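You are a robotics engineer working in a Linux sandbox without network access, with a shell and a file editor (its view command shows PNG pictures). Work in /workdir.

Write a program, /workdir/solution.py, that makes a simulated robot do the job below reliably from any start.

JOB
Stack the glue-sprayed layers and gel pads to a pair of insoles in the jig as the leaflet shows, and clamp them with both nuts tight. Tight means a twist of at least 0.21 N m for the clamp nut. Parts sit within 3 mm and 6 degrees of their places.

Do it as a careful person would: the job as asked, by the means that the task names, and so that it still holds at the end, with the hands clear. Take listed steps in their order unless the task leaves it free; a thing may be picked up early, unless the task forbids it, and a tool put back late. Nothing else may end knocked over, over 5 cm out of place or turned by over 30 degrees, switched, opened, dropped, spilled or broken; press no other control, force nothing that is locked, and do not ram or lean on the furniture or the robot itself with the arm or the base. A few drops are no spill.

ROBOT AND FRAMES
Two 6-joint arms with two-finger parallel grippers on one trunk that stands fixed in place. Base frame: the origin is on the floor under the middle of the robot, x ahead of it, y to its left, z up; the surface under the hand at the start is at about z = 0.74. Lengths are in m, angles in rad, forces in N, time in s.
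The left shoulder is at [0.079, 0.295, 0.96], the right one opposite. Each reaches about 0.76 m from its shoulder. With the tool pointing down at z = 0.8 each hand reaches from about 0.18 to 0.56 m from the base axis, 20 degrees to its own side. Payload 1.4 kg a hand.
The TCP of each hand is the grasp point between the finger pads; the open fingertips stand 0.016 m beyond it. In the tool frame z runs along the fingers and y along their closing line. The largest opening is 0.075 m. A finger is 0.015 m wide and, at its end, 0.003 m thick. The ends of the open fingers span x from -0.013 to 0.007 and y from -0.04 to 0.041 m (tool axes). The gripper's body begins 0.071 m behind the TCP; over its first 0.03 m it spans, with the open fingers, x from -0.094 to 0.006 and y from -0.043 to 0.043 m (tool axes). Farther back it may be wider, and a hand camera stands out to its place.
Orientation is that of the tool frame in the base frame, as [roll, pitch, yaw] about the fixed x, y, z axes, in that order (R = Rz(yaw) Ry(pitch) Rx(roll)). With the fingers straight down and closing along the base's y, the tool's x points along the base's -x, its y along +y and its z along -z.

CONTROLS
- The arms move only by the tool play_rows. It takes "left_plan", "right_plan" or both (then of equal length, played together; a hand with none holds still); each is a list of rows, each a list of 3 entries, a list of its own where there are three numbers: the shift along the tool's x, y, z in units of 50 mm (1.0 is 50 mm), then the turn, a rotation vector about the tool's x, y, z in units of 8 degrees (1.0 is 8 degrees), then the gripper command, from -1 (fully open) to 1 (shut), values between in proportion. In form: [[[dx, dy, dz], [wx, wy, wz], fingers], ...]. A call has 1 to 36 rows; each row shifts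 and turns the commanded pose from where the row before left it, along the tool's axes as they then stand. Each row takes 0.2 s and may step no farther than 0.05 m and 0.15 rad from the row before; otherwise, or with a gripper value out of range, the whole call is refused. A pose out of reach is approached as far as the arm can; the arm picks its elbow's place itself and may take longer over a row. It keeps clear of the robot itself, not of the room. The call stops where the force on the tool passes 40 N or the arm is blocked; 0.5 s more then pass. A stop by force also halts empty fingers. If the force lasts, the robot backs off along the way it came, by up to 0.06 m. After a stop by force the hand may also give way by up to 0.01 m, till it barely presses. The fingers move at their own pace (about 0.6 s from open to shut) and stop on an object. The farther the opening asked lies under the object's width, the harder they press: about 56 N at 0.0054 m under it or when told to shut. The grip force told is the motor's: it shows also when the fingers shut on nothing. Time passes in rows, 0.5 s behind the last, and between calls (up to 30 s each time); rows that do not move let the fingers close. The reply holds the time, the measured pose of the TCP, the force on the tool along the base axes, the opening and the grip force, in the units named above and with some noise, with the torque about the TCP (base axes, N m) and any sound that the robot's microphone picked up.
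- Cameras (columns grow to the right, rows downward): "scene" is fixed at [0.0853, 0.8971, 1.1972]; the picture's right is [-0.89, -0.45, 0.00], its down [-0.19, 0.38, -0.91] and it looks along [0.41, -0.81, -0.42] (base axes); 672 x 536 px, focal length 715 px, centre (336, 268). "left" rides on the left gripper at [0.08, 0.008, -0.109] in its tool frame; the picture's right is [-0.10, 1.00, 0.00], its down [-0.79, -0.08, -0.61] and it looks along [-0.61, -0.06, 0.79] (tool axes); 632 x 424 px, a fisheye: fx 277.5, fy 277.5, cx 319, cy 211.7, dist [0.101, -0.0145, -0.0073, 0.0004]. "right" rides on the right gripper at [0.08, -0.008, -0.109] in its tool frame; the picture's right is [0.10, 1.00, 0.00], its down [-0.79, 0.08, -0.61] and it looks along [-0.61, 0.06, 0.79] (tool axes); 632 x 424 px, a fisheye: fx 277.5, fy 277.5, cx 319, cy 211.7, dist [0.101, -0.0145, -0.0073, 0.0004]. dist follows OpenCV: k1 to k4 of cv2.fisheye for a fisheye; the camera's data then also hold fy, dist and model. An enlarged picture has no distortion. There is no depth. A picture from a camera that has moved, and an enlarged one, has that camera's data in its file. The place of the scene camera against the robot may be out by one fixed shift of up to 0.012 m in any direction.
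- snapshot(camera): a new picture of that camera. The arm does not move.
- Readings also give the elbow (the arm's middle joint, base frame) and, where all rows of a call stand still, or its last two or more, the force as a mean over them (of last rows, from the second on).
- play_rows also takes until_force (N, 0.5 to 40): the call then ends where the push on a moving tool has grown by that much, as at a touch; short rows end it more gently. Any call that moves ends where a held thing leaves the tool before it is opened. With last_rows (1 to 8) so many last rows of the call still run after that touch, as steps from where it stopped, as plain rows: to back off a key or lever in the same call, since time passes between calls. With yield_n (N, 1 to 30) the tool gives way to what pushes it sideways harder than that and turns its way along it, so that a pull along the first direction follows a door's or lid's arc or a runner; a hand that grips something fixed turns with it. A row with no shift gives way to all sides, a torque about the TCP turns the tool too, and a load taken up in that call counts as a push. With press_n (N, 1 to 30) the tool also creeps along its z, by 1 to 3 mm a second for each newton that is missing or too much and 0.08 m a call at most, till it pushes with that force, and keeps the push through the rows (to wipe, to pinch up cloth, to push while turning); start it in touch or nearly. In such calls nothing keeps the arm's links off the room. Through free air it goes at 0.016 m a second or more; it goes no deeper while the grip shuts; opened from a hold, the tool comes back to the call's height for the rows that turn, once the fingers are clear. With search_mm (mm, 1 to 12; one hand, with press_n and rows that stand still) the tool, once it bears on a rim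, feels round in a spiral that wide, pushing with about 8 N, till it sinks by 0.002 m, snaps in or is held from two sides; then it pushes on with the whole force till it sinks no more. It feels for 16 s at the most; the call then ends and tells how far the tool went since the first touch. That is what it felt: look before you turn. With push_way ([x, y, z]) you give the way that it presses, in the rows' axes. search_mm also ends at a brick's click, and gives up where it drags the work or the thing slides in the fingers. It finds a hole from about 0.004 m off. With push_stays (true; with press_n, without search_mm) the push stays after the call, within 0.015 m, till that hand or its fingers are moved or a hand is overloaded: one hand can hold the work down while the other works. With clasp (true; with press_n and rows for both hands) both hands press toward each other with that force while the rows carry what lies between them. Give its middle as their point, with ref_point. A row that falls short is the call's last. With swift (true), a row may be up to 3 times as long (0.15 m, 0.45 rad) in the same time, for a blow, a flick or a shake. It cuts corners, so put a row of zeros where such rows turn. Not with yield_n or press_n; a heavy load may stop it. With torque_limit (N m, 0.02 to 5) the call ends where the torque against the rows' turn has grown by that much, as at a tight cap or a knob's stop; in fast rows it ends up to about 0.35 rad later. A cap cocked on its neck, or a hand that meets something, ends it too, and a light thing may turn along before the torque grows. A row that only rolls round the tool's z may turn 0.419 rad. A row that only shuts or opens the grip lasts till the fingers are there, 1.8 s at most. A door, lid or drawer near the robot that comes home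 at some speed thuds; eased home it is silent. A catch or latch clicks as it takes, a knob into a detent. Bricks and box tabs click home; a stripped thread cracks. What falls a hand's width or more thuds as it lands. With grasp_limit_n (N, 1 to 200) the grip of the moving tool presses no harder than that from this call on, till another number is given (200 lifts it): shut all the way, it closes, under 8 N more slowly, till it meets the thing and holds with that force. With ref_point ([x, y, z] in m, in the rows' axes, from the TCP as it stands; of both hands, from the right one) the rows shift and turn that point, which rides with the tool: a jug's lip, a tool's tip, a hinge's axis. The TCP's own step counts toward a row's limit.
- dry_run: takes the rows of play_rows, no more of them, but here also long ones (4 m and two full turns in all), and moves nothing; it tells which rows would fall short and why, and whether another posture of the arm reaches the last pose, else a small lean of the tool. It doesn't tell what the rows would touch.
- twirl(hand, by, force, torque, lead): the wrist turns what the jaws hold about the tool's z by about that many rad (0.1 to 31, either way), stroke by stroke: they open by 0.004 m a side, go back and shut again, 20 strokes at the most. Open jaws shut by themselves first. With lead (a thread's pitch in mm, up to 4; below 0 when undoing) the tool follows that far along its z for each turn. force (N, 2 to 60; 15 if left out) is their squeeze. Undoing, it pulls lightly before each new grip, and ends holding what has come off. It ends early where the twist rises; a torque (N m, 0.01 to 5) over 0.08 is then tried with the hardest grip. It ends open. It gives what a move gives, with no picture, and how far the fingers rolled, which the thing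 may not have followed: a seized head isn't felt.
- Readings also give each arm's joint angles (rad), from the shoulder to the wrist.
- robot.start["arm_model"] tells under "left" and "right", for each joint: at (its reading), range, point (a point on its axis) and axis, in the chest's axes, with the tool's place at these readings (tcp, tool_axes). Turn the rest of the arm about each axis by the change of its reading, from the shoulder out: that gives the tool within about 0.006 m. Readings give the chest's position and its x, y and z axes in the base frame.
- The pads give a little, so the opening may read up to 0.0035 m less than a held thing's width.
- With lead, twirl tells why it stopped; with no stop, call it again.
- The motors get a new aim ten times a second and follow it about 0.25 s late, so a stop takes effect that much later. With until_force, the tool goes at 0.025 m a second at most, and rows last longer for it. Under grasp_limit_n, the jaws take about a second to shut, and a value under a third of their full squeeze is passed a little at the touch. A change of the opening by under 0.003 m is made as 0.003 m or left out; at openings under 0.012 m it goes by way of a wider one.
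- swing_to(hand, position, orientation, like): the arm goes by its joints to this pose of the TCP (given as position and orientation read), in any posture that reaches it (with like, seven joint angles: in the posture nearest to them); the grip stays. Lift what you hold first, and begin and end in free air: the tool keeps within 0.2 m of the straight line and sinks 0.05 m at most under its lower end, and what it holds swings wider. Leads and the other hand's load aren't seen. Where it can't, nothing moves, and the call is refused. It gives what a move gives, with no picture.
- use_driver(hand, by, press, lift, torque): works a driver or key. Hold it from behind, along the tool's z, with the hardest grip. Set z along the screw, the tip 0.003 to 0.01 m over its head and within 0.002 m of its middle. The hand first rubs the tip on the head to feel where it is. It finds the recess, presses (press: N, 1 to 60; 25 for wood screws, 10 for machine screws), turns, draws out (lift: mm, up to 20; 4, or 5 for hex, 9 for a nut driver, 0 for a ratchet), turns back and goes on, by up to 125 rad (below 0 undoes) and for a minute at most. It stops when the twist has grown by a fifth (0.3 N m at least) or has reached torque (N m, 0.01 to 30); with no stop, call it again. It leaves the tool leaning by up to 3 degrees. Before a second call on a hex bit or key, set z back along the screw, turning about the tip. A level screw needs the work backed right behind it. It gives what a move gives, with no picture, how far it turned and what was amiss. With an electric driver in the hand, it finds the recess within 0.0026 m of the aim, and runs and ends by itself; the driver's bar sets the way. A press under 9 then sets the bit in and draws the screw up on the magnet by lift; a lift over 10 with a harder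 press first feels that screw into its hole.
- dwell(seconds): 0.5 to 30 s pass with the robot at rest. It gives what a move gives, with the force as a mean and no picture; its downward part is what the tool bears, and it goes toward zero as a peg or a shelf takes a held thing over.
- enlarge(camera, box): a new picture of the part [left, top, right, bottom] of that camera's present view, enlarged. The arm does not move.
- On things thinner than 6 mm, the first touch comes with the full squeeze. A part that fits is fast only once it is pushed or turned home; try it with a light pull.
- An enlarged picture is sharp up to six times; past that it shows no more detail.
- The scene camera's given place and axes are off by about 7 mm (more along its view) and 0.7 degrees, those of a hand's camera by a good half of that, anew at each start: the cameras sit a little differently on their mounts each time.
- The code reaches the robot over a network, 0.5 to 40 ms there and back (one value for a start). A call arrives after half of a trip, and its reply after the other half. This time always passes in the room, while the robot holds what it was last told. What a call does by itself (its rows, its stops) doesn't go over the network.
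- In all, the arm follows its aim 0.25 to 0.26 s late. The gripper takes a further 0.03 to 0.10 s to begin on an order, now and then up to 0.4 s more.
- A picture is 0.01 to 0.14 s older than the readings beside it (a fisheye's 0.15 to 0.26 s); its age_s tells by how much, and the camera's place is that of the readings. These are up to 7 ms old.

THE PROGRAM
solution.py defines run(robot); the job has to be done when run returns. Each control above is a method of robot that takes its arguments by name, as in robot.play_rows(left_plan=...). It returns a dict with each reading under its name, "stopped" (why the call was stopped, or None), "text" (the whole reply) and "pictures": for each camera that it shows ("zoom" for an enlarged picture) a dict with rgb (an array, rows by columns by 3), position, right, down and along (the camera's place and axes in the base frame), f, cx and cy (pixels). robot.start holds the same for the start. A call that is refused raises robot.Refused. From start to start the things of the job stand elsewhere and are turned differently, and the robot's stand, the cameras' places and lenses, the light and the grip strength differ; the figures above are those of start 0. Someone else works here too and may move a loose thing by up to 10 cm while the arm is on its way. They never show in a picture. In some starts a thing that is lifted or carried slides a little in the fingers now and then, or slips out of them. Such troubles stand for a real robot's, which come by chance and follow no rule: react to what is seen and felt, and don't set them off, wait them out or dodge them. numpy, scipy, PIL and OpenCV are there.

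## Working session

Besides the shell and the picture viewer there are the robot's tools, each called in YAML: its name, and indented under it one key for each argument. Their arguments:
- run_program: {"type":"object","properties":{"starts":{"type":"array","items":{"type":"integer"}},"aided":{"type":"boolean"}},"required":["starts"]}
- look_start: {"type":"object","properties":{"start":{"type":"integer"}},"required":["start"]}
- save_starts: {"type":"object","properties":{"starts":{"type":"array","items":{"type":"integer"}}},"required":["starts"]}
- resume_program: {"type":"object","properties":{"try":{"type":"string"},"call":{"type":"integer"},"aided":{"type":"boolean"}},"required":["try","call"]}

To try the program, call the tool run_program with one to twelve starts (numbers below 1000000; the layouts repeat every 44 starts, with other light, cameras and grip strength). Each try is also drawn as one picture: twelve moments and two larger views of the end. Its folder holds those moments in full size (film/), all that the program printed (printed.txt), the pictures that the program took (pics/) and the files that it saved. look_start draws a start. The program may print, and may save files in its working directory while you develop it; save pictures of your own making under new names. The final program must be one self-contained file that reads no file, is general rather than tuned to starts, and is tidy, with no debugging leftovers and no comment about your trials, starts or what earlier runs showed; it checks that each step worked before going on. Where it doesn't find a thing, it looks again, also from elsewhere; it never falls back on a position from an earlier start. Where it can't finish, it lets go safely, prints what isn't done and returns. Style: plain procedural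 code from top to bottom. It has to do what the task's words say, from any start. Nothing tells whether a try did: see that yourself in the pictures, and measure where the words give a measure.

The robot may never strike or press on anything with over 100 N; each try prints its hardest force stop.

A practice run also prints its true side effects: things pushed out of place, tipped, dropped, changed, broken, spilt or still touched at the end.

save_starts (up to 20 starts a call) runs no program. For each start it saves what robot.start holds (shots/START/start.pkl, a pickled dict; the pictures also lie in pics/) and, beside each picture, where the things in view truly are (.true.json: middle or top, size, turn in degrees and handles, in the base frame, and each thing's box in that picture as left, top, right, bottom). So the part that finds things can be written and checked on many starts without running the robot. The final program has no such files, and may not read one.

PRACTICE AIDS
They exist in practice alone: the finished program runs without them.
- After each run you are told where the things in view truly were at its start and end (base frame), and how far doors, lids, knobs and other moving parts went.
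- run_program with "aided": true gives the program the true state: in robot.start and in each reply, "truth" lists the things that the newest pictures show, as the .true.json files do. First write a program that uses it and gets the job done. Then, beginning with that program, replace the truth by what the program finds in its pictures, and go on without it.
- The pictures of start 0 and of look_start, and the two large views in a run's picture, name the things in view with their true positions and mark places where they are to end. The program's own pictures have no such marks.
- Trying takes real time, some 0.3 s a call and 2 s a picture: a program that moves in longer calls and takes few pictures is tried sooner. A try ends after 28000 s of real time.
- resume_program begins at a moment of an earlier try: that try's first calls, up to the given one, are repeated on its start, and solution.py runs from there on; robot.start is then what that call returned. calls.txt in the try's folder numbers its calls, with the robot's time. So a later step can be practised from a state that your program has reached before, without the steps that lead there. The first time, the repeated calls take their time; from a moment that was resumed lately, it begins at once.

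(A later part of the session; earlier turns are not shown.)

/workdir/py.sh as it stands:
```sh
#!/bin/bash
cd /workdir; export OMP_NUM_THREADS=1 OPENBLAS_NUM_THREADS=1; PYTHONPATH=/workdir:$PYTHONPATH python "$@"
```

```bash
cd /workdir && cat src/shapes.py src/look.py; grep -v TRUE runs/048_start13/log.txt | grep -n -i "nut" | grep -v " look " | head -40 | cut -c1-200
```

```text
# ---------------------------------------------------------------- shapes of the kit (mm, for the left foot)

TABLE = 0.7395
SOLE = np.array([[-95.75, -6.01], [-94.35, -14.82], [-89.33, -22.34], [-82.32, -28.01], [-72.84, -31.49], [-60.52, -32.11], [-47.26, -30.32], [-31.86, -27.45], [-17.52, -25.88], [-4.23, -26.48], [11.13, -29.01], [26.37, -32.23], [41.92, -34.8], [54.08, -34.83], [66.03, -32.26], [79.62, -26.82], [87.69, -21.31], [92.92, -14.42], [95.44, -6.1], [95.4, 2.84], [91.32, 12.08], [84.45, 19.16], [74.53, 25.97], [63.47, 30.89], [50.5, 34.09], [37.17, 35.12], [23.85, 34.18], [8.45, 31.37], [-7.78, 27.25], [-23.94, 23.0], [-40.35, 19.73], [-54.8, 18.44], [-70.33, 16.86], [-81.02, 13.5], [-89.22, 7.59], [-93.7, 1.43]])
CUT_OUTS = {"heel": (-66.37, -7.36), "arch": (-14.38, -0.15), "ball": (35.64, 0.56), "toe": (72.68, -1.5)}
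PAD_SIZE = {"heel": (28, 28), "arch": (42, 16), "ball": (32, 32), "toe": (20, 20)}
PAD_PLAY = 0.4
PAD_POSTS = {"heel": (-128.3, 119), "arch": (-196.3, 129), "ball": (-201.3, 79), "toe": (-131.3, 72)}
NEST = (0.2, 52.15)
LINE_OUT = -0.58
PINS = np.array([(91.0, 70.8), (91.4, 29.1), (39.6, 91.25), (41.2, 13.3), (-91.5, 63.3), (-91.7, 27.2)])
STUD_Y, STUD_TOP, PLATE_TOP, PIN_TOP = 103.0, 63.6, 14.0, 34.0
TRAY_BOX = (-233.6, 101.4, -160.5, 149.1)
TRAY_TOP, RAIL_TOP, POST_TOP = 9.0, 17.0, 16.0
RAILS = (-51, 20, 60)
BAR_SIZE = (232, 21.6, 8)
BAR_HOLE = 10.0
NUT_WIDTH, NUT_HEIGHT, NUT_BORE, BOSS_WIDTH, BOSS_HEIGHT = 30, 16, 8.55, 18, 6
HEAD_MIDDLE = (NUT_HEIGHT + BOSS_HEIGHT) / 2 * MM
THICK = {"board": 3, "foam": 5, "cover": 3, "block": 14, "heel": 5, "arch": 5, "ball": 5, "toe": 5}
FINGER_BACK = [(5.57, 3.3, 11.62), (5.51, 5.74, -1.99), (5.68, 7.66, -13.19), (5.86, 10.0, -19.28),
               (5.49, 13.97, -27.95), (6.57, 18.17, -40.19), (8.74, 22.59, -54.3)]
FINGER_FRONT = [(4.0, -0.05, 13.74), (-5.18, -0.05, 13.67), (-10.68, -0.05, 7.78), (-18.2, -0.04, -0.7),
                (-33.61, 1.0, -17.88), (-45.81, 1.84, -31.28)]
FINGER_END = [(5.14, 0.12, 13.89), (5.69, 2.47, 14.28)]


def oval(x, y, length, width):
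    angle = np.linspace(0, 2 * np.pi, 48, endpoint=False) + np.pi / 48
    return np.column_stack([x + width / 2 * np.cos(angle) + np.sign(np.cos(angle)) * (length - width) / 2,
                            y + width / 2 * np.sin(angle)])


def box(x0, x1, y0, y1):
    return np.array([(x0, y0), (x1, y0), (x1, y1), (x0, y1)], float)


def mirrored(loop, side):
    return (np.asarray(loop, float) * [1, side])[::side]


def sole_loop():
    ring = np.vstack([SOLE, SOLE[:1]])
    way = np.r_[0, np.cumsum(np.linalg.norm(np.diff(ring, axis=0), axis=1))]
    return CubicSpline(way, ring, bc_type="periodic")(np.linspace(0, way[-1], 400, endpoint=False))


def grown(loop, by):
    return loop + by * unit(np.roll(loop, -1, 0) - np.roll(loop, 1, 0))[:, ::-1] * [1, -1]


def walk(loop, step):
    """Evenly spaced points (m) of a closed loop (mm) and its directions there."""
    ring = np.vstack([loop, loop[:1]])
    way = np.r_[0, np.cumsum(np.linalg.norm(np.diff(ring, axis=0), axis=1))]
    count = max(int(way[-1] / step), 24)
    at = (np.arange(count) + 0.5) * way[-1] / count
    before, here, after = [np.column_stack([np.interp(at + d, way, ring[:, 0]), np.interp(at + d, way, ring[:, 1]),
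                                            0 * at]) for d in (-0.4, 0, 0.4)]
    return here * MM, unit(after - before)


def slab(loop, z0, z1, holes=(), step=3.0, blunt=0.1):
    """An upright prism: points of its rims, and a raster of its footprint for sight lines."""
    rims = [walk(loop, step)] + [walk(hole[::-1], step) for hole in holes]
    corner = loop.min(0) - 2
    filled = np.zeros(((loop.max(0) + 2 - corner) * 4).astype(int)[::-1], np.uint8)
    for k, ring in enumerate([loop, *holes]):
        cv2.fillPoly(filled, [np.round((ring - corner) * 4).astype(np.int32)], int(k == 0))
    return {"points": np.vstack([r[0] for r in rims]), "along": np.vstack([r[1] for r in rims]),
            "z": (z0 * MM, z1 * MM), "corner": corner * MM, "blunt": blunt * MM,
            "depth": cv2.distanceTransform(filled, cv2.DIST_L2, 5) * MM / 4}


def shape(slabs, rods=(), lines=()):
    """rods: (x, y, radius, z0, z1) of upright pins; lines: (points, directions, whether printed) of other edges."""
    return {"slabs": slabs, "rods": np.reshape(rods, (-1, 5)) * MM, "lines": lines}


def part_shape(kind, side):
    if kind in PAD_SIZE:
        return shape([slab(oval(0, 0, *PAD_SIZE[kind]), 0, THICK[kind], step=1.5)])
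    holes = [oval(*CUT_OUTS[pad], *np.add(PAD_SIZE[pad], 2 * PAD_PLAY)) for pad in PAD_SIZE] if kind == "foam" else []
    return shape([slab(mirrored(sole_loop(), side), 0, THICK[kind], [mirrored(hole, side) for hole in holes], 2.5)])


def tray_shape(side):
    return shape([slab(mirrored(box(*TRAY_BOX), side), 0, TRAY_TOP - 0.8, step=8, blunt=1.0)])


def jig_shape():
    pins = [(x, y * side, 2.5, PLATE_TOP, PIN_TOP) for x, y in PINS for side in (1, -1)]
    studs = [(0, STUD_Y * side, 4, PLATE_TOP, STUD_TOP) for side in (1, -1)]
    outlines = [walk(mirrored(grown(sole_loop(), LINE_OUT) + NEST, side), 3.0) for side in (1, -1)]
    lines = [(points + [0, 0, PLATE_TOP * MM], along, True) for points, along in outlines]
    ends = [walk(oval(0, STUD_Y * side, 6, 6), 1.0) for side in (1, -1)]
    lines += [(points + [0, 0, STUD_TOP * MM], along, False) for points, along in ends]
    return shape([slab(box(-115, 115, -118, 118), 0, PLATE_TOP - 0.8, step=4, blunt=0.7)], pins + studs, lines)


def bar_shape():
    length, width, height = BAR_SIZE
    holes = [oval(STUD_Y * side, 0, BAR_HOLE, BAR_HOLE) for side in (1, -1)]
    return shape([slab(box(-length / 2, length / 2, -width / 2, width / 2), 0, height, holes, 2.5)])


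def nut_shape():
    angle = (np.arange(12) + 0.5) * 30 * DEG
    head = NUT_WIDTH / 2 * np.column_stack([np.cos(angle), np.sin(angle)])
    return shape([slab(head, BOSS_HEIGHT, NUT_HEIGHT, [oval(0, 0, NUT_BORE, NUT_BORE)], 1.2),
                  slab(oval(0, 0, BOSS_WIDTH, BOSS_WIDTH), 0, BOSS_HEIGHT + 3, step=1.2)])


def fingers_shape(width):
    """The outlines of both fingers as the hand's camera sees them, in the tool frame."""
    lines = []
    for side in (1, -1):
        for corners in (FINGER_BACK, FINGER_FRONT, FINGER_END):
            corners = (np.array(corners) * MM + [0, width / 2, 0]) * [1, side, 1]
            lines += [(np.linspace(a, b, 13)[1::2], np.tile(unit(b - a), (6, 1)), False)
                      for a, b in zip(corners, corners[1:])]
    return shape([], lines=lines)


def tray_place(kind, side):
    """Where a part belongs on its tray, in the tray's frame."""
    if kind in PAD_POSTS:
        x, y = PAD_POSTS[kind]
        return flat(x * MM, y * side * MM, POST_TOP * MM)
    if kind == "block":
        return flat(-162.4 * MM, -55.4 * side * MM, TRAY_TOP * MM, side * np.pi / 2)
    return flat(0, {"board": -0.1, "foam": 0, "cover": 0.1}[kind] * side, RAIL_TOP * MM)


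# ---------------------------------------------------------------- fitting things to pictures

def lying(shift, turning):
    """The spread of a pose that lies flat."""
    return np.array([shift, shift, 1e-6, 1e-6, 1e-6, turning])


def loose(shift, turning):
    return np.array([shift] * 3 + [turning] * 3)


def move_camera(views, motion):
    """Moves the views' common camera, and with it what its hand holds."""
    for each in views + [thing for thing in THINGS.values() if thing["on"] == views[0]["hand"]]:
        each["pose"] = motion @ each["pose"]


def fit(views, things, names, free, camera, reaches=(5, 3)):
    """Adjusts the views' common camera and the free things, within their spreads, to the named things' edges.

    Returns for each thing how many of its edge samples are in sight and the share of them that is matched,
    and the information matrix of the camera's pose.
    """
    spread = np.concatenate([camera, *free.values()])
    total = np.zeros(len(spread))
    held = [name for name in things if things[name]["on"] == views[0]["hand"]]
    groups = {name: carried_by(name) for name in free}
    for turn_number, reach in enumerate(reaches):
        if turn_number % 2 == 0:
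            edges = [(view, name, rows) for view in views
                     for name, rows in visible_edges(view, things, names).items() if len(rows)]
        if not edges:
            return {name: (0, 0.0) for name in names}, np.zeros((6, 6))
        eye = views[0]["pose"]
        blocks, offsets = [], []
        for view, name, rows in edges:
            points, gradient, offset, noise = measure(view, things[name]["pose"], rows, reach)
            movers = [(-1.0 * (name not in held), eye)] + [(name in groups[n], things[n]["pose"]) for n in free]
            blocks.append(np.hstack([sign * np.hstack([gradient, np.cross(points - T[:3, 3], gradient)])
                                     for sign, T in movers]) / noise[:, None])
            offsets.append(np.nan_to_num(offset / noise, nan=1e4))
        A, b, step = np.vstack(blocks), np.concatenate(offsets), np.zeros(len(spread))
        for k in range(7):
            weighted = A.T / (1 + ((b - A @ step) / max(1, reach * 0.65 ** k)) ** 2) ** 2
            step = np.linalg.solve(weighted @ A + np.diag(spread ** -2), weighted @ b - total / spread ** 2)
        total += step
        for name, own in zip(free, step[6:].reshape(-1, 6)):
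            shift_thing(name, displaced(things[name]["pose"], own) @ inverse(things[name]["pose"]))
        move_camera(views, displaced(eye, step[:6]) @ inverse(eye))
    owner = np.concatenate([[name] * len(rows) for _, name, rows in edges])
    matched = np.abs(b - A @ step) < 1.5
    counts = {name: int(np.sum(owner == name)) for name in names}
    return ({name: (count, matched[owner == name].sum() / max(count, 1)) for name, count in counts.items()},
            (weighted @ A)[:6, :6])


def take_view(robot, hand, at=None, size=160, margin=3, wait=0.4):
    """A picture by the hand's camera, with its true pose as far as known; with at, enlarged round that point."""
    arm = ARMS[hand]
    time.sleep(wait)
    if at is None:
        view = make_view(robot.snapshot(camera=hand)["pictures"][hand])
    else:
        wide = {**arm["lens"], "pose": tool_pose(hand) @ camera_mount(hand)}
        corner = np.clip(project(wide, at) - size / 2, 0, wide["size"] - size).astype(int)
        view = make_view(robot.enlarge(camera=hand, box=np.r_[corner, corner + size].tolist())["pictures"]["zoom"])
    read, J = forward(hand, arm["joints"])
    note_joints(hand, arm["joints"] + np.linalg.solve(J, difference(view["pose"] @ inverse(arm["mount"]), read)))
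    view.update(hand=hand, pose=tool_pose(hand) @ camera_mount(hand))
    prepare(view)
    if margin:
        mask_hand(view, tool_pose(hand), arm["width"], margin if at is None else 2 * margin)
    return view


def trust_view(view):
    """Takes the tool's place, and that of what it holds, from a fitted view."""
    hand = view["hand"]
    tool = view["pose"] @ inverse(camera_mount(hand))
    ARMS[hand]["rest"] = tool @ inverse(modelled_tool(hand, link_angles(hand)))
    if ARMS[hand]["holds"]:
        ARMS[hand]["grip"] = inverse(tool) @ THINGS[ARMS[hand]["holds"]]["pose"]


def learn_arm(view):
    ARMS[view["hand"]]["sightings"].append((link_angles(view["hand"]), view["pose"]))
    calibrate(view["hand"])


def learn_fingers(robot, hand):
    """Measures how the camera sits on the hand from the outlines of the fingers."""
    arm = ARMS[hand]
    view = take_view(robot, hand, apply(tool_pose(hand), (0, 0, -0.015)), 230, margin=0, wait=0)
    view["pose"] = camera_mount(hand)
    fingers = {"fingers": {"shape": fingers_shape(arm["width"]), "pose": np.eye(4), "on": None}}
    for spread in (12 * MM, 3 * MM):
        view["pose"] = inverse(search([view], fingers, ["fingers"], np.eye(4), loose(spread, 0))[0]) @ view["pose"]
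    seen, sureness = fit([view], fingers, ["fingers"], {}, loose(4 * MM, 0.008), (8, 5, 3, 3))
    LOG('fingers', hand, seen, difference(view["pose"], arm["mount"]) * 1000)
    if seen["fingers"][1] < 0.6:
        return False
    sureness = np.linalg.inv(np.linalg.inv(sureness) + np.diag(loose(0.1 * MM, 0.0005) ** 2))
    before, sure_before = arm["fingers"]
    both = sure_before @ before + sureness @ difference(view["pose"], arm["mount"])
    arm["fingers"] = (np.linalg.solve(sure_before + sureness, both), sure_before + sureness)
    calibrate(hand)
    return True
375:[413] seed left nut 0.50 0.71 [275 228] False
378:[419] EXAMINE left nut (0.48 0.54) [1.6 -0.0 -2.6] 0.91 289 0.94 [283 230 8.5] lean 52.85 176.97
379:[419] nut grasp 8.61 5.00 52.85
381:[421] BEFORE left nut 133/0.95
383:[424] GRIP left nut 27.30
384:[424] nut lean left 25.00
386:[427] LOAD left nut 92/0.92 [0.4 -0.3 1.8 0.0 -0.4 0.0] 27.30
387:[428] PUT left nut [1.5 0.8 -0.7 0.1 0.2 0.2]
389:[431] STOOD left nut 127/0.99 [2.3 1.4 -0.0]
391:[434] BEFORE left nut 139/0.91
393:[436] GRIP left nut 27.30
395:[439] LOAD left nut 89/0.92 [-0.9 0.1 0.8 0.0 -1.0 -0.0] 27.30
397:[441] LOAD left nut 90/0.96 [-1.2 -0.0 1.3 0.0 -1.2 -0.0] 27.30
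405:[452] NUT 139/0.94 [-0.4 0.3 54.4] [495 5.3] -1.10 0.52 39.36
409:[457] NUT 139/0.91 [-0.4 0.2 53.9] [495 5.5] -1.06 0.81 39.12
413:[462] NUT 139/0.90 [-0.4 0.2 53.2] [495 5.6] -1.04 0.82 39.12
417:[467] NUT 139/0.95 [-0.4 0.3 52.5] [496 5.6] -1.01 0.97 39.03
421:[472] NUT 139/0.95 [-0.4 0.3 51.9] [496 5.6] -1.01 0.96 39.11
425:[477] NUT 133/0.87 [-0.5 0.2 51.3] [496 5.7] -1.01 0.89 39.07
429:[482] NUT 133/0.93 [-0.4 0.3 50.5] [496 5.6] -1.01 0.97 39.01
433:[487] NUT 139/0.96 [-0.3 0.2 49.8] [496 5.7] -1.00 0.81 39.09
438:[493] NUT 266/0.93 [-0.5 0.3 49.2] [496 5.8] -1.02 0.66 39.24
443:[500] NUT 280/0.96 [-0.4 0.2 49.1] [496 5.7] -1.02 0.70 39.14
448:[507] NUT 278/0.96 [-0.4 0.2 49.1] [496 5.9] -0.98 0.51 39.27
453:[514] NUT 266/0.95 [-0.3 0.2 48.9] [497 5.9] -0.94 0.47 39.27
454:[514] === checkpoint left nut clock 970.40 real 2214 cpu 63
456:[518] seed right nut 0.48 0.64 [279 -75.9] False
457:[518] seed right nut 0.05 0.50 [417 -41.9] False
460:[524] EXAMINE right nut (0.52 0.49) [-0.0 -0.3 2.1] 0.88 289 0.96 [287 -74.8 9.7] lean 47.33 129.50
461:[524] nut grasp -2.69 10.00 47.33
463:[526] BEFORE right nut 127/0.87
466:[528] nut grasp -2.28 10.00 47.33
468:[532] BEFORE right nut 127/0.82
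471:[535] nut grasp -1.53 10.00 47.33
473:[539] BEFORE right nut 127/0.71
476:[541] nut grasp -0.45 10.00 47.33
478:[545] BEFORE right nut 127/0.71
481:[547] nut grasp 0.41 10.00 47.33
483:[551] BEFORE right nut 133/0.72
486:[554] nut grasp 1.03 10.00 47.33
```

```bash
cd /workdir && cat sv.py; ls runs/048_start12/st | tail -8; ./py.sh sv.py 048_start12 2 1 470 472 475 476
```

```text
from dev import *
import dev
run=sys.argv[1];run=run if '/' in run else glob.glob('runs/*'+run)[-1]
cols,scale=int(sys.argv[2]),float(sys.argv[3]);ims=[]
for a in sys.argv[4:]:
    raw=a.endswith('r');k=int(a.rstrip('r'))
    v=RESTORE(f'{run}/st/v{k:03d}.pkl');m=cv2.resize((255*(v['rgb']/255)**0.75).astype('u1'),None,fx=scale,fy=scale,interpolation=cv2.INTER_CUBIC) if raw else overlay(v,None,scale)
    cv2.putText(m,str(k),(5,20),0,0.7,(255,255,0),2);ims.append(m)
save('a.png',tile(ims,cols))
v445.pkl
v446.pkl
v458.pkl
v461.pkl
v470.pkl
v472.pkl
v475.pkl
v476.pkl
```

View /workdir/pics/a.png

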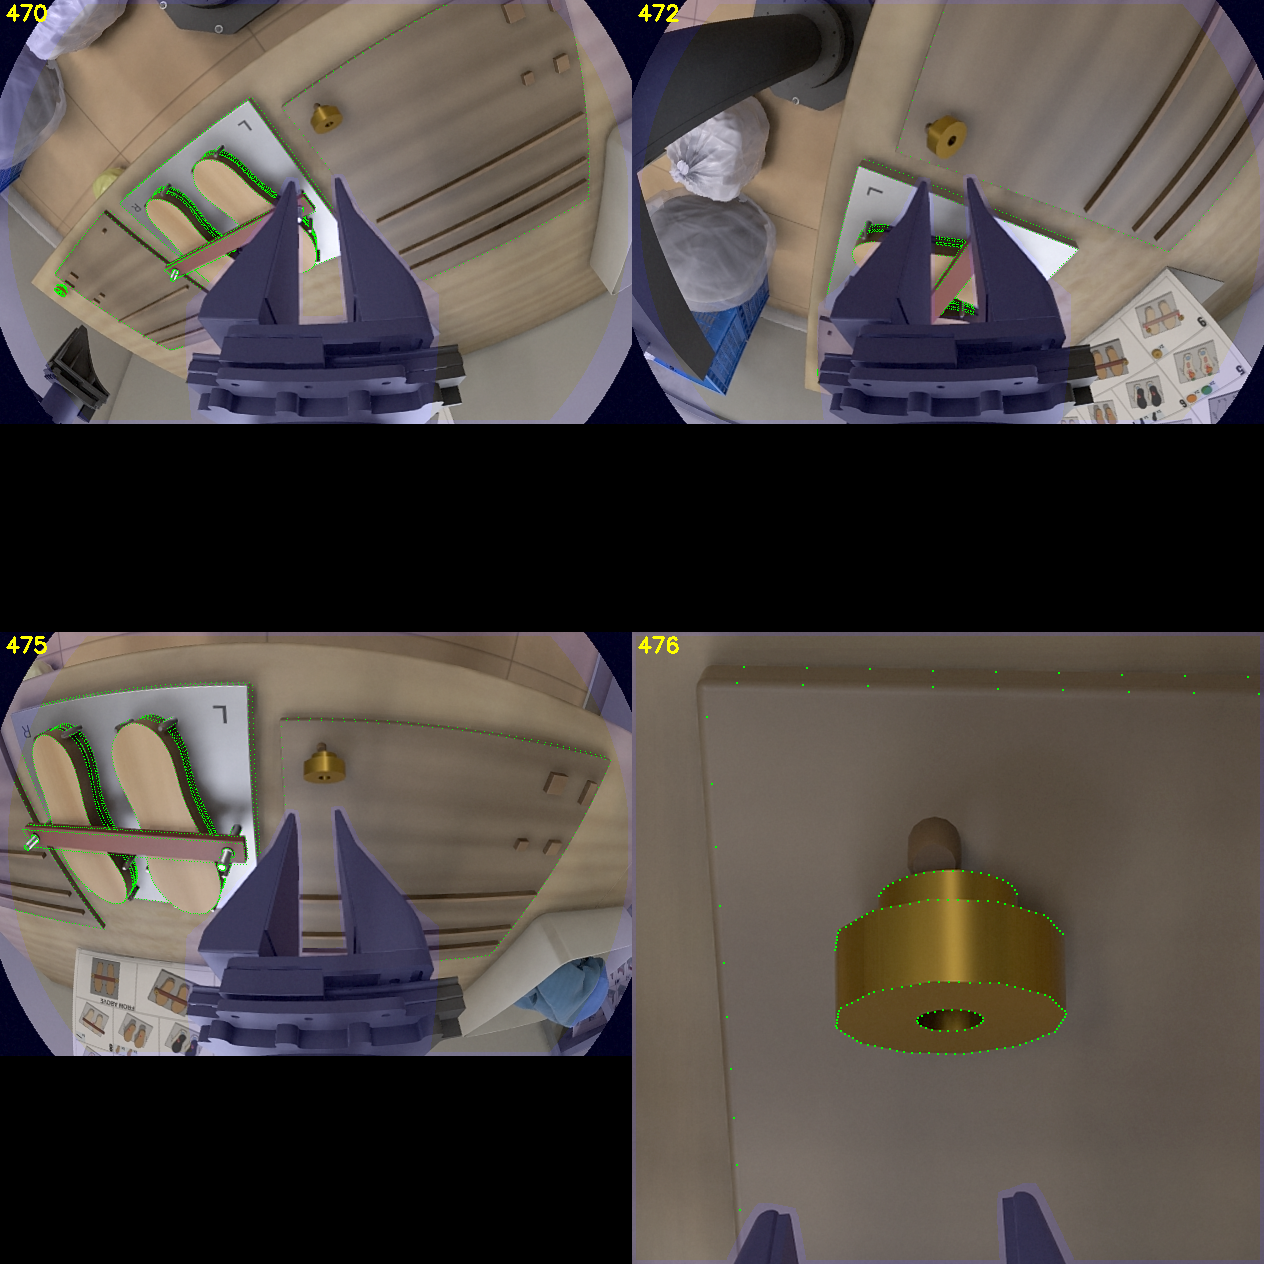

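```bash
cd /workdir && ls runs | tail -15; ls -t exp | head -5; cat exp/$(ls -t exp | sed -n 2p); ls runs/047*; head -c 1500 runs/047*/printed.txt; head -c 1500 runs/047*/log.txt; grep -B6 -A3 "fell short" runs/048_start20/log.txt | grep -v TRUE | cut -c1-200 | head -60
```

```text
046_start6
046_start7
047_start13
048_start0
048_start1
048_start12
048_start13
048_start15
048_start16
048_start18
048_start20
048_start27
048_start33
048_start4
048_start9
b.py
t.py
r.py
n7.py
n6.py
_run=run
_do=do
def TRUE_ALL(tag):
    t=_N.get('truth')
    if not t: return
    try:
        if isinstance(t,dict): t=[x for v in t.values() for x in (v['things'] if isinstance(v,dict) else v)] if 'things' not in t else t['things']
        j=[x for x in t if 'jig' in x['name']]
        if not j: return
        j=j[0];R=turn((0,0,(j['yaw']+90)*DEG));out={}
        for x in t:
            d=(np.array(x['centre'])-j['centre'])@R*1000
            if abs(d[0])<120 and abs(d[1])<110 and x is not j and 'jig' not in x['name']:
                out[x['name'].replace('-foot','').replace(' gel pad','').replace(' fibre','').replace(' cut-out','').replace(' layer','').replace(' top','').replace(' press','')+'%+d'%np.sign(d[1])]='%.1f,%.1f,%d,%.0f,%s'%(d[0],d[1],x['centre'][2]*1000-740+.5,x.get('yaw',0)-j['yaw'],x.get('tilt'))
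        LOG('TRUE',tag,str(j['centre']),j['yaw'],' | '.join(k+' '+v for k,v in out.items()))
    except Exception as e: LOG('TRUE failed',repr(e))
def do(robot,step,hand,name):
    _do(robot,step,hand,name);TRUE_ALL(name)
def run(robot):
    _run(Counted(robot));CHECK('end')
body.pkl
calls.txt
film
film.png
pics
printed.txt
solution.py
('left', 0.3, 0.76, 0, 0) left hand would fall short: row 23, 24 (row 23: the arm would meet the robot's body; short by 0.006 m and 0.0 rad; no clear posture reaches the last pose from here; it does with the tool turned by [-0.192, 0.192, 0.0] rad about the base axes)
('left', 0.3, 0.76, 0, 20) left hand would fall short: row 14, 15 (row 14: the arm would meet the robot's body; short by 0.013 m and 0.0 rad; no clear posture reaches the last pose from here; it does with the tool turned by [-0.175, 0.192, -0.07] rad about the base axes)
('left', 0.3, 0.76, 0, 40) every row is in reach
('left', 0.3, 0.76, 0, -15) left hand would fall short: row 27, 28, 29 (row 27: the arm would meet the robot's body; short by 0.008 m and 0.0 rad; no clear posture reaches the last pose from here)
[658] look left [-1.3 -2.1 3.1 8.4 0.6 -7.1] Ltray:139/0.88 Lcover:51/0.57 Rfoam:11/1.00 Rblock:145/0.63 jig:243/0.79 Lnut:133/1.00 ODD Lboard:56/0.34 Lfoam:53/0.38 Lblock:60/0.28 Rboard:79/0.30 Rcove
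[658] WATCH bar:254/0.73 [1.3 0.3 -0.5 -1.0 -0.7 -0.3]
[659] settled 1 [-0.6 0.3 -1.6]
[660] slip [-5.4 1.8 0.9 -14.3 -14.1 89.4]
[661] slip [0.2 0.6 -0.4 -14.4 -14.0 89.2]
[662] SAID (right hand out of reach, approached as far as the arm can: row 8 (row 8: the arm would meet the other arm; short by 0.004 m and 0.017 rad))
[662] MISHAP the arm fell short of a pose
[670] look right [-0.7 -1.6 1.2 -0.5 0.4 1.4] Ltray:89/0.97 Lcover:94/0.98 Lblock:195/0.97 Rboard:84/0.81 Rfoam:121/0.95 Rcover:120/0.92 Rblock:165/0.87 jig:198/0.84 bar:134/0.99 ODD 
[670] LOAD bar 134/0.99 [0.5 -0.2 0.5 0.0 0.8 0.0] 21.40
[671] camera left 0.64 [-0.6 -1.8 2.8 5.0 3.7 -6.6]
--
[674] WATCH bar:250/0.80 [-0.9 0.1 -0.7 -0.5 -0.9 0.1]
[675] settled 1 [-0.4 0.3 -0.5]
[676] slip [-3.4 0.4 1.7 -14.3 -14.4 89.2]
[677] slip [-0.0 0.9 -2.5 -14.3 -14.6 89.3]
[678] slip [2.0 1.0 -7.4 0.3 -0.4 90.2]
[679] SAID (right hand out of reach, approached as far as the arm can: row 1 (row 1: the arm would meet the other arm; short by 0.008 m and 0.017 rad))
[679] MISHAP the arm fell short of a pose
[685] SAID (right hand out of reach, approached as far as the arm can: row 1 (row 1: the arm would meet the other arm; short by 0.011 m and 0.017 rad))
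[685] MISHAP the arm fell short of a pose
[695] look right [1.0 1.0 1.1 -8.5 9.2 -11.0] Rtray:113/0.86 Rnut:133/0.79 ODD 
[695] seed bar 0.10 0.28 [486 -754] False
[695] seed bar 0.05 0.14 [410 -654] Falsehead: cannot open 'runs/047*/log.txt' for reading: No such file or directory
```

```bash
cd /workdir && cat mock.py; cat src/survey.py; cat ed.py
```

```text
import dev,sys
from dev import *
G=dev.__dict__
class R:
    class Refused(Exception): pass
    def dwell(s,**k): return {}
def play_(robot,commands,**o):
    for h,c in commands.items(): ARMS[h]['command']=c[-1];note_joints(h,c[-1])
    return {h+k:[0,0,1] for h in HANDS for k in('_force','_moment')}
class Seen(dict):
    def __missing__(s,k): return (100,1.0)
def locate_(robot,hand,name):
    t=THINGS[name]
    if 'sought at' in t:
        p=t.pop('sought at');j=HOME[0]
        t['pose']=t['taken from'] if 'taken from' in t else {'bar':flat(j[0]-0.15,j[1],TABLE,np.pi/2),'left nut':flat(j[0]-0.17,j[1]+0.135,TABLE),'right nut':flat(j[0]-0.19,j[1]-0.02,TABLE)}[name]
N={'strokes':0}
def nut_height_(robot,hand,name):
    THINGS[name].update(on='jig',pose=flat(*stud_top(hand)[:2],TABLE+0.047));N[hand]=np.round(np.array(stroke_range(hand))/DEG);return 47
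def stroke_(robot,hand,name,heading,tilt,careful): circle(robot,hand,name,heading,tilt,0.26);return False
msgs=[];tilts=[]
def LOG_(*a):
    if a[0] in('MISHAP','UNFINISHED'): msgs.append(str(a[1]))
    if a[0]=='grasp': tilts.append('%s%s%d%s'%(a[1][0],a[1].split()[-1][:2],round(a[2]),'/%d'%round(a[3]) if a[3] else ''))
def flush_(robot,hand,name):
    THINGS[name].update(on=name.split()[0]+' foam',pose=seat(name));touching(hand,middle_of(name)+[0.016,0,0]);return True
G.update(play=play_,lead=lambda hand,path,loads=None,swift=False:list(path),at_rest=lambda h,q:q,sag=lambda q:0*q,trail=lambda q:0*q,note_reply=lambda r:r,
  look=lambda *a,**k:{'seen':Seen()},check_load=lambda *a,**k:None,watch_bar=lambda *a:None,locate=locate_,is_flush=flush_,nut_height=nut_height_,feels=lambda *a:True,
  refind_jig=lambda r:None,LOG=LOG_,CHECK=lambda *a:None,stroke=stroke_,survey=lambda r:None,print=lambda *a:None)
HOME=[0]
cases=[(x,y,a) for a in eval(sys.argv[1]) for x,y in eval(sys.argv[2])]
for x,y,a in cases:
    THINGS.clear();msgs.clear();tilts.clear();HOME[0]=(x,y);N.clear()
    for h in HANDS:
        q=solve_arm(h,tool_at((0.35,0.3*SIDE[h],0.9)))
        ARMS[h]={"joints": q, "command": q, "way": np.zeros(6), "adrift": False, "width": 0.075, "opening": 0.075,"errors": np.zeros(18), "rest": np.eye(4),"holds":None}
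        add_tray(h);shift_thing(h+' tray',frame((x+0.04-0.59,y-0.006*SIDE[h],0)))
    THINGS['jig']={'shape':jig_shape(),'pose':flat(x,y,TABLE,a*DEG),'on':None}
    G['run'](R())
    print(x,y,a,'FAIL '+str(list(dict.fromkeys(msgs))[:3]) if msgs else 'ok',N.get('left'),N.get('right'),' '.join(tilts) if len(sys.argv)>3 else '')


# ---------------------------------------------------------------- the survey

FAST, EASY, SLOW = 0.04, 0.02, 0.008
STEADY, ROUGH = loose(1.0 * MM, 0.003), loose(2.0 * MM, 0.008)


def tool_at(position, heading=0.0, tilt=0.0):
    return frame(position, pointing(heading, tilt))


def add_tray(side):
    """Enters a tray with its parts, in the middle of the region where it is sought."""
    sign, tray = SIDE[side], side + " tray"
    THINGS[tray] = {"shape": tray_shape(sign), "pose": flat(0.59, 0.31 * sign, TABLE), "on": None}
    for kind in THICK:
        THINGS[f"{side} {kind}"] = {"shape": part_shape(kind, sign), "on": tray,
                                    "pose": THINGS[tray]["pose"] @ tray_place(kind, sign)}


def find_tray(view, side):
    """Finds a tray in a view whose camera is only roughly known, and levels the camera by it."""
    tray, reported = side + " tray", view["pose"]
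    for _ in range(4):
        add_tray(side)
        names, view["pose"] = carried_by(tray), reported
        for spread, tries in (([0.17, 0.15, 0.01, 0.04, 0.04, 0.12], 9000), ([0.02, 0.02, 0.02, 0.07, 0.07, 0.06], 1500)):
            pivot = THINGS[tray]["pose"] @ frame((-0.07, 0, 0))
            shift_thing(tray, search([view], THINGS, names, pivot, spread, tries)[0])
        found = THINGS[tray]["pose"]
        level = displaced(reported, np.r_[0, 0, 0, np.cross(found[:3, 2], (0, 0, 1))]) @ inverse(reported) @ found
        motion = flat(*level[:2, 3], TABLE, yaw_of(level)) @ inverse(found)
        shift_thing(tray, motion)
        view["pose"] = motion @ view["pose"]
        seen = fit([view], THINGS, names, {}, loose(0.02, 0.1), (8, 5, 3, 3))[0]
        LOG('tray', side, seen)
        if sum(count > 15 and share > 0.75 for count, share in seen.values()) >= 5:
            return True
    return False


def find_jig(view, middle):
    """Finds the jig near the middle, whichever way round it stands."""
    THINGS["jig"] = {"shape": jig_shape(), "on": None}
    best = (0, flat(*middle, TABLE))
    for attempt, quarter in enumerate((0, 2, 1, 3, 0, 2, 1, 3)):
        THINGS["jig"]["pose"] = flat(*middle, TABLE, quarter * np.pi / 2)
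        for spread, tries in (([0.06, 0.04, 0, 0, 0, 0.15], 1500), ([0.008, 0.008, 0, 0, 0, 0.04], 300)):
            shift_thing("jig", search([view], THINGS, ["jig"], THINGS["jig"]["pose"], spread, tries)[0])
        count, share = fit([view], THINGS, ["jig"], {"jig": lying(0.01, 0.1)}, STEADY / 100)[0]["jig"]
        LOG('jig', quarter, count, share)
        if count > 100 and share > best[0]:
            best = (share, THINGS["jig"]["pose"])
        if best[0] > (0.85 if attempt < 3 else 0.75):
            break
    THINGS["jig"]["pose"] = best[1]
    return best[0] > 0.65


def in_reach(hand, pose):
    """The pose, drawn toward the middle of the arm's range as far as is needed to reach it."""
    inward = (ARM_BASE[hand] - pose[:3, 3]) * [1, 1, 0]
    inward = unit(inward) * np.sign(np.linalg.norm(inward) - 0.33)
    for way in np.arange(0, 0.3, 0.01):
        if joints_for(hand, frame(way * inward) @ pose, 0.07) is not None:
            return frame(way * inward) @ pose
    raise Unfinished(f"the {hand} hand can't get near {np.round(pose[:3, 3], 3)}")


def in_view(seen):
    return sum(count for count, _ in seen.values())


def matched(seen):
    """The share of all edge samples in sight that a fit has matched."""
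    counts, shares = np.transpose([(1, 0), *seen.values()])
    return counts @ shares / counts.sum()


def find_camera(view, names, spread):
    """Finds the camera's true pose from things whose places are known."""
    for share in (1, 0.3):
        motion = search([view], THINGS, names, frame(view["pose"][:3, 3]), spread * share, int(2500 * share))[0]
        move_camera([view], inverse(motion))
    seen = fit([view], THINGS, names, {}, spread, (8, 5, 3, 3))[0]
    LOG('camera', view["hand"], matched(seen), difference(view["pose"], tool_pose(view["hand"]) @ camera_mount(view["hand"])) * 1000)
    return in_view(seen) > 200 and matched(seen) > 0.6


def survey_pose(hand, x, y, z, heading, tilt):
    place = apply(THINGS[hand + " tray"]["pose"], (x, y * SIDE[hand], z))
    return in_reach(hand, tool_at(place, heading * SIDE[hand] * DEG, tilt * DEG))


def survey(robot):
    """Finds the trays and the jig, and calibrates both arms and their cameras against them."""
    reply = robot.dwell(seconds=1.5)
    for hand in HANDS:
        ARMS[hand] = new_arm(hand, reply, make_view(robot.snapshot(camera=hand)["pictures"][hand]))
    for hand in HANDS:
        for x, y in ((0.43, 0.29), (0.47, 0.2), (0.4, 0.38)):
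            swing(robot, hand, solve_arm(hand, tool_at((x, y * SIDE[hand], 0.95), 0, 18 * DEG)))
            view = take_view(robot, hand, margin=14)
            if find_tray(view, hand):
                break
        else:
            raise Unfinished(f"the {hand} tray isn't found")
        learn_arm(view)
    move_hands(robot, {hand: [(survey_pose(hand, -0.11, -0.16, 0.15, -30, 20), FAST)] for hand in HANDS})
    jig = None
    for hand in HANDS:
        learn_fingers(robot, hand)
        view, tray = take_view(robot, hand, wait=0), hand + " tray"
        find_camera(view, carried_by(tray), loose(0.012, 0.04))
        if not find_jig(view, THINGS[tray]["pose"][:2, 3] - (0.026, 0.311 * SIDE[hand])):
            raise Unfinished("the jig isn't found")
        if jig is not None:
            motion = jig @ inverse(THINGS["jig"]["pose"])
            shift_thing(tray, motion)
            shift_thing("jig", motion)
            view["pose"] = motion @ view["pose"]
            ARMS[hand]["sightings"] = [(angles, motion @ pose) for angles, pose in ARMS[hand]["sightings"]]
        jig = THINGS["jig"]["pose"]
        learn_arm(view)
        SHOW(view)
    for number, place in enumerate([(-0.06, -0.13, 0.11, -10, 30), (-0.08, 0.06, 0.13, -75, 10),
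                                    (-0.1, -0.02, 0.13, 60, 0), (-0.18, -0.14, 0.14, 0, -5)]):
        for hand in HANDS:
            ARMS[hand]["opening"] = 0.035
        move_hands(robot, {hand: [(survey_pose(hand, *place), FAST)] for hand in HANDS})
        time.sleep(0.6)
        for hand in HANDS:
            if number == 0:
                learn_fingers(robot, hand)
            view = take_view(robot, hand, wait=0)
            if find_camera(view, carried_by(hand + " tray") + ["jig"], loose(0.01, 0.03)):
                learn_arm(view)
            SHOW(view)
    LOG('errors', {hand: ARMS[hand]["errors"] * 1000 for hand in HANDS})


def follow(view, base):
    """Seeks the jig or a tray, with all that is on it, where the view doesn't show it in its place."""
    names, was = carried_by(base), THINGS[base]["pose"]
    for extent, tries in (([0.015, 0.015, 0, 0, 0, 0.08], 1000), ([0.11, 0.11, 0, 0, 0, 0.4], 15000)):
        for spread in ((extent, tries), ([0.006, 0.006, 0, 0, 0, 0.04], 300)):
            shift_thing(base, search([view], THINGS, names, THINGS[base]["pose"], *spread)[0])
        seen = fit([view], THINGS, names, {base: lying(0.005, 0.05)}, STEADY)[0]
        LOG('FOLLOW', base, in_view(seen), matched(seen), offset(base, was))
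        if in_view(seen) > 150 and matched(seen) > 0.7 and seen[base][1] > 0.6:
            if np.linalg.norm(difference(THINGS[base]["pose"], was) / loose(0.01, 0.1)) > 1:
                raise Mishap(f"the {base} has moved")
            return
        shift_thing(base, was @ inverse(THINGS[base]["pose"]))


def look(robot, hand, free=None, zoom=None):
    """Takes a picture (with zoom, also an enlarged one round that point) and fits the camera and the free things."""
    ARMS[hand]["rest"] = np.eye(4)
    view, free = take_view(robot, hand), free or {}
    before = tool_pose(hand)
    known = [name for name in THINGS if np.linalg.norm((THINGS[name]["pose"] - tool_pose(hand))[:2, 3]) < 0.4
             and THINGS[name]["on"] not in HANDS and name not in free]
    expected = view["pose"]
    seen = fit([view], THINGS, known, {}, ROUGH, (7, 4))[0]
    if matched(seen) < 0.55:
        move_camera([view], expected @ inverse(view["pose"]))
        if not find_camera(view, known, 2 * ROUGH):
            move_camera([view], expected @ inverse(view["pose"]))
        seen = fit([view], THINGS, known, {}, ROUGH / 3, (4,))[0]
    for base in ("jig", hand + " tray"):
        group = {name: seen[name] for name in carried_by(base) if name in seen}
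        if in_view(group) > 150 and matched(group) < 0.45 and base in seen and seen[base][1] < 0.55:
            follow(view, base)
            seen = fit([view], THINGS, known, {}, ROUGH / 3, (4,))[0]
    known = [name for name in known if seen[name][1] > 0.4]
    free = {**({"jig": lying(0.5 * MM, 0.003)} if "jig" in known else {}), **free}
    names = list(dict.fromkeys(known + list(free))) or ["jig"]
    view["seen"] = fit([view], THINGS, names, free, ROUGH / 2, (7, 4, 3))[0]
    trust_view(view)
    LOG('look', hand, difference(tool_pose(hand), before) * 1000, view["seen"], 'ODD', {n: s for n, s in seen.items() if n not in known})
    SHOW(view)
    if zoom is not None:
        wide, view = view, take_view(robot, hand, zoom, wait=0)
        view["seen"] = fit([view, wide], THINGS, names, free, ROUGH / 2, (8, 5, 3))[0]
        trust_view(view)
        LOG('look zoom', hand, difference(tool_pose(hand), before) * 1000, view["seen"])
        SHOW(view)
    return view
def sub(f,a,b,n=1):
    f='/workdir/src/'+f+'.py' if '.' not in f else f
    s=open(f).read();assert a in s,(f,a);open(f,'w').write(s.replace(a,b) if n==0 else s.replace(a,b,n))
def put(f,name,text):
    "replace top-level function"
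    import re
    f='/workdir/src/'+f+'.py';s=open(f).read();a=s.index('def '+name+'(')
    m=re.search(r'\n\n\n(?=\S)',s[a:]);b=a+m.end() if m else len(s)
    open(f,'w').write((s[:a]+(text.strip('\n')+'\n\n\n' if text.strip() else '')+s[b:]).rstrip('\n')+'\n')
```

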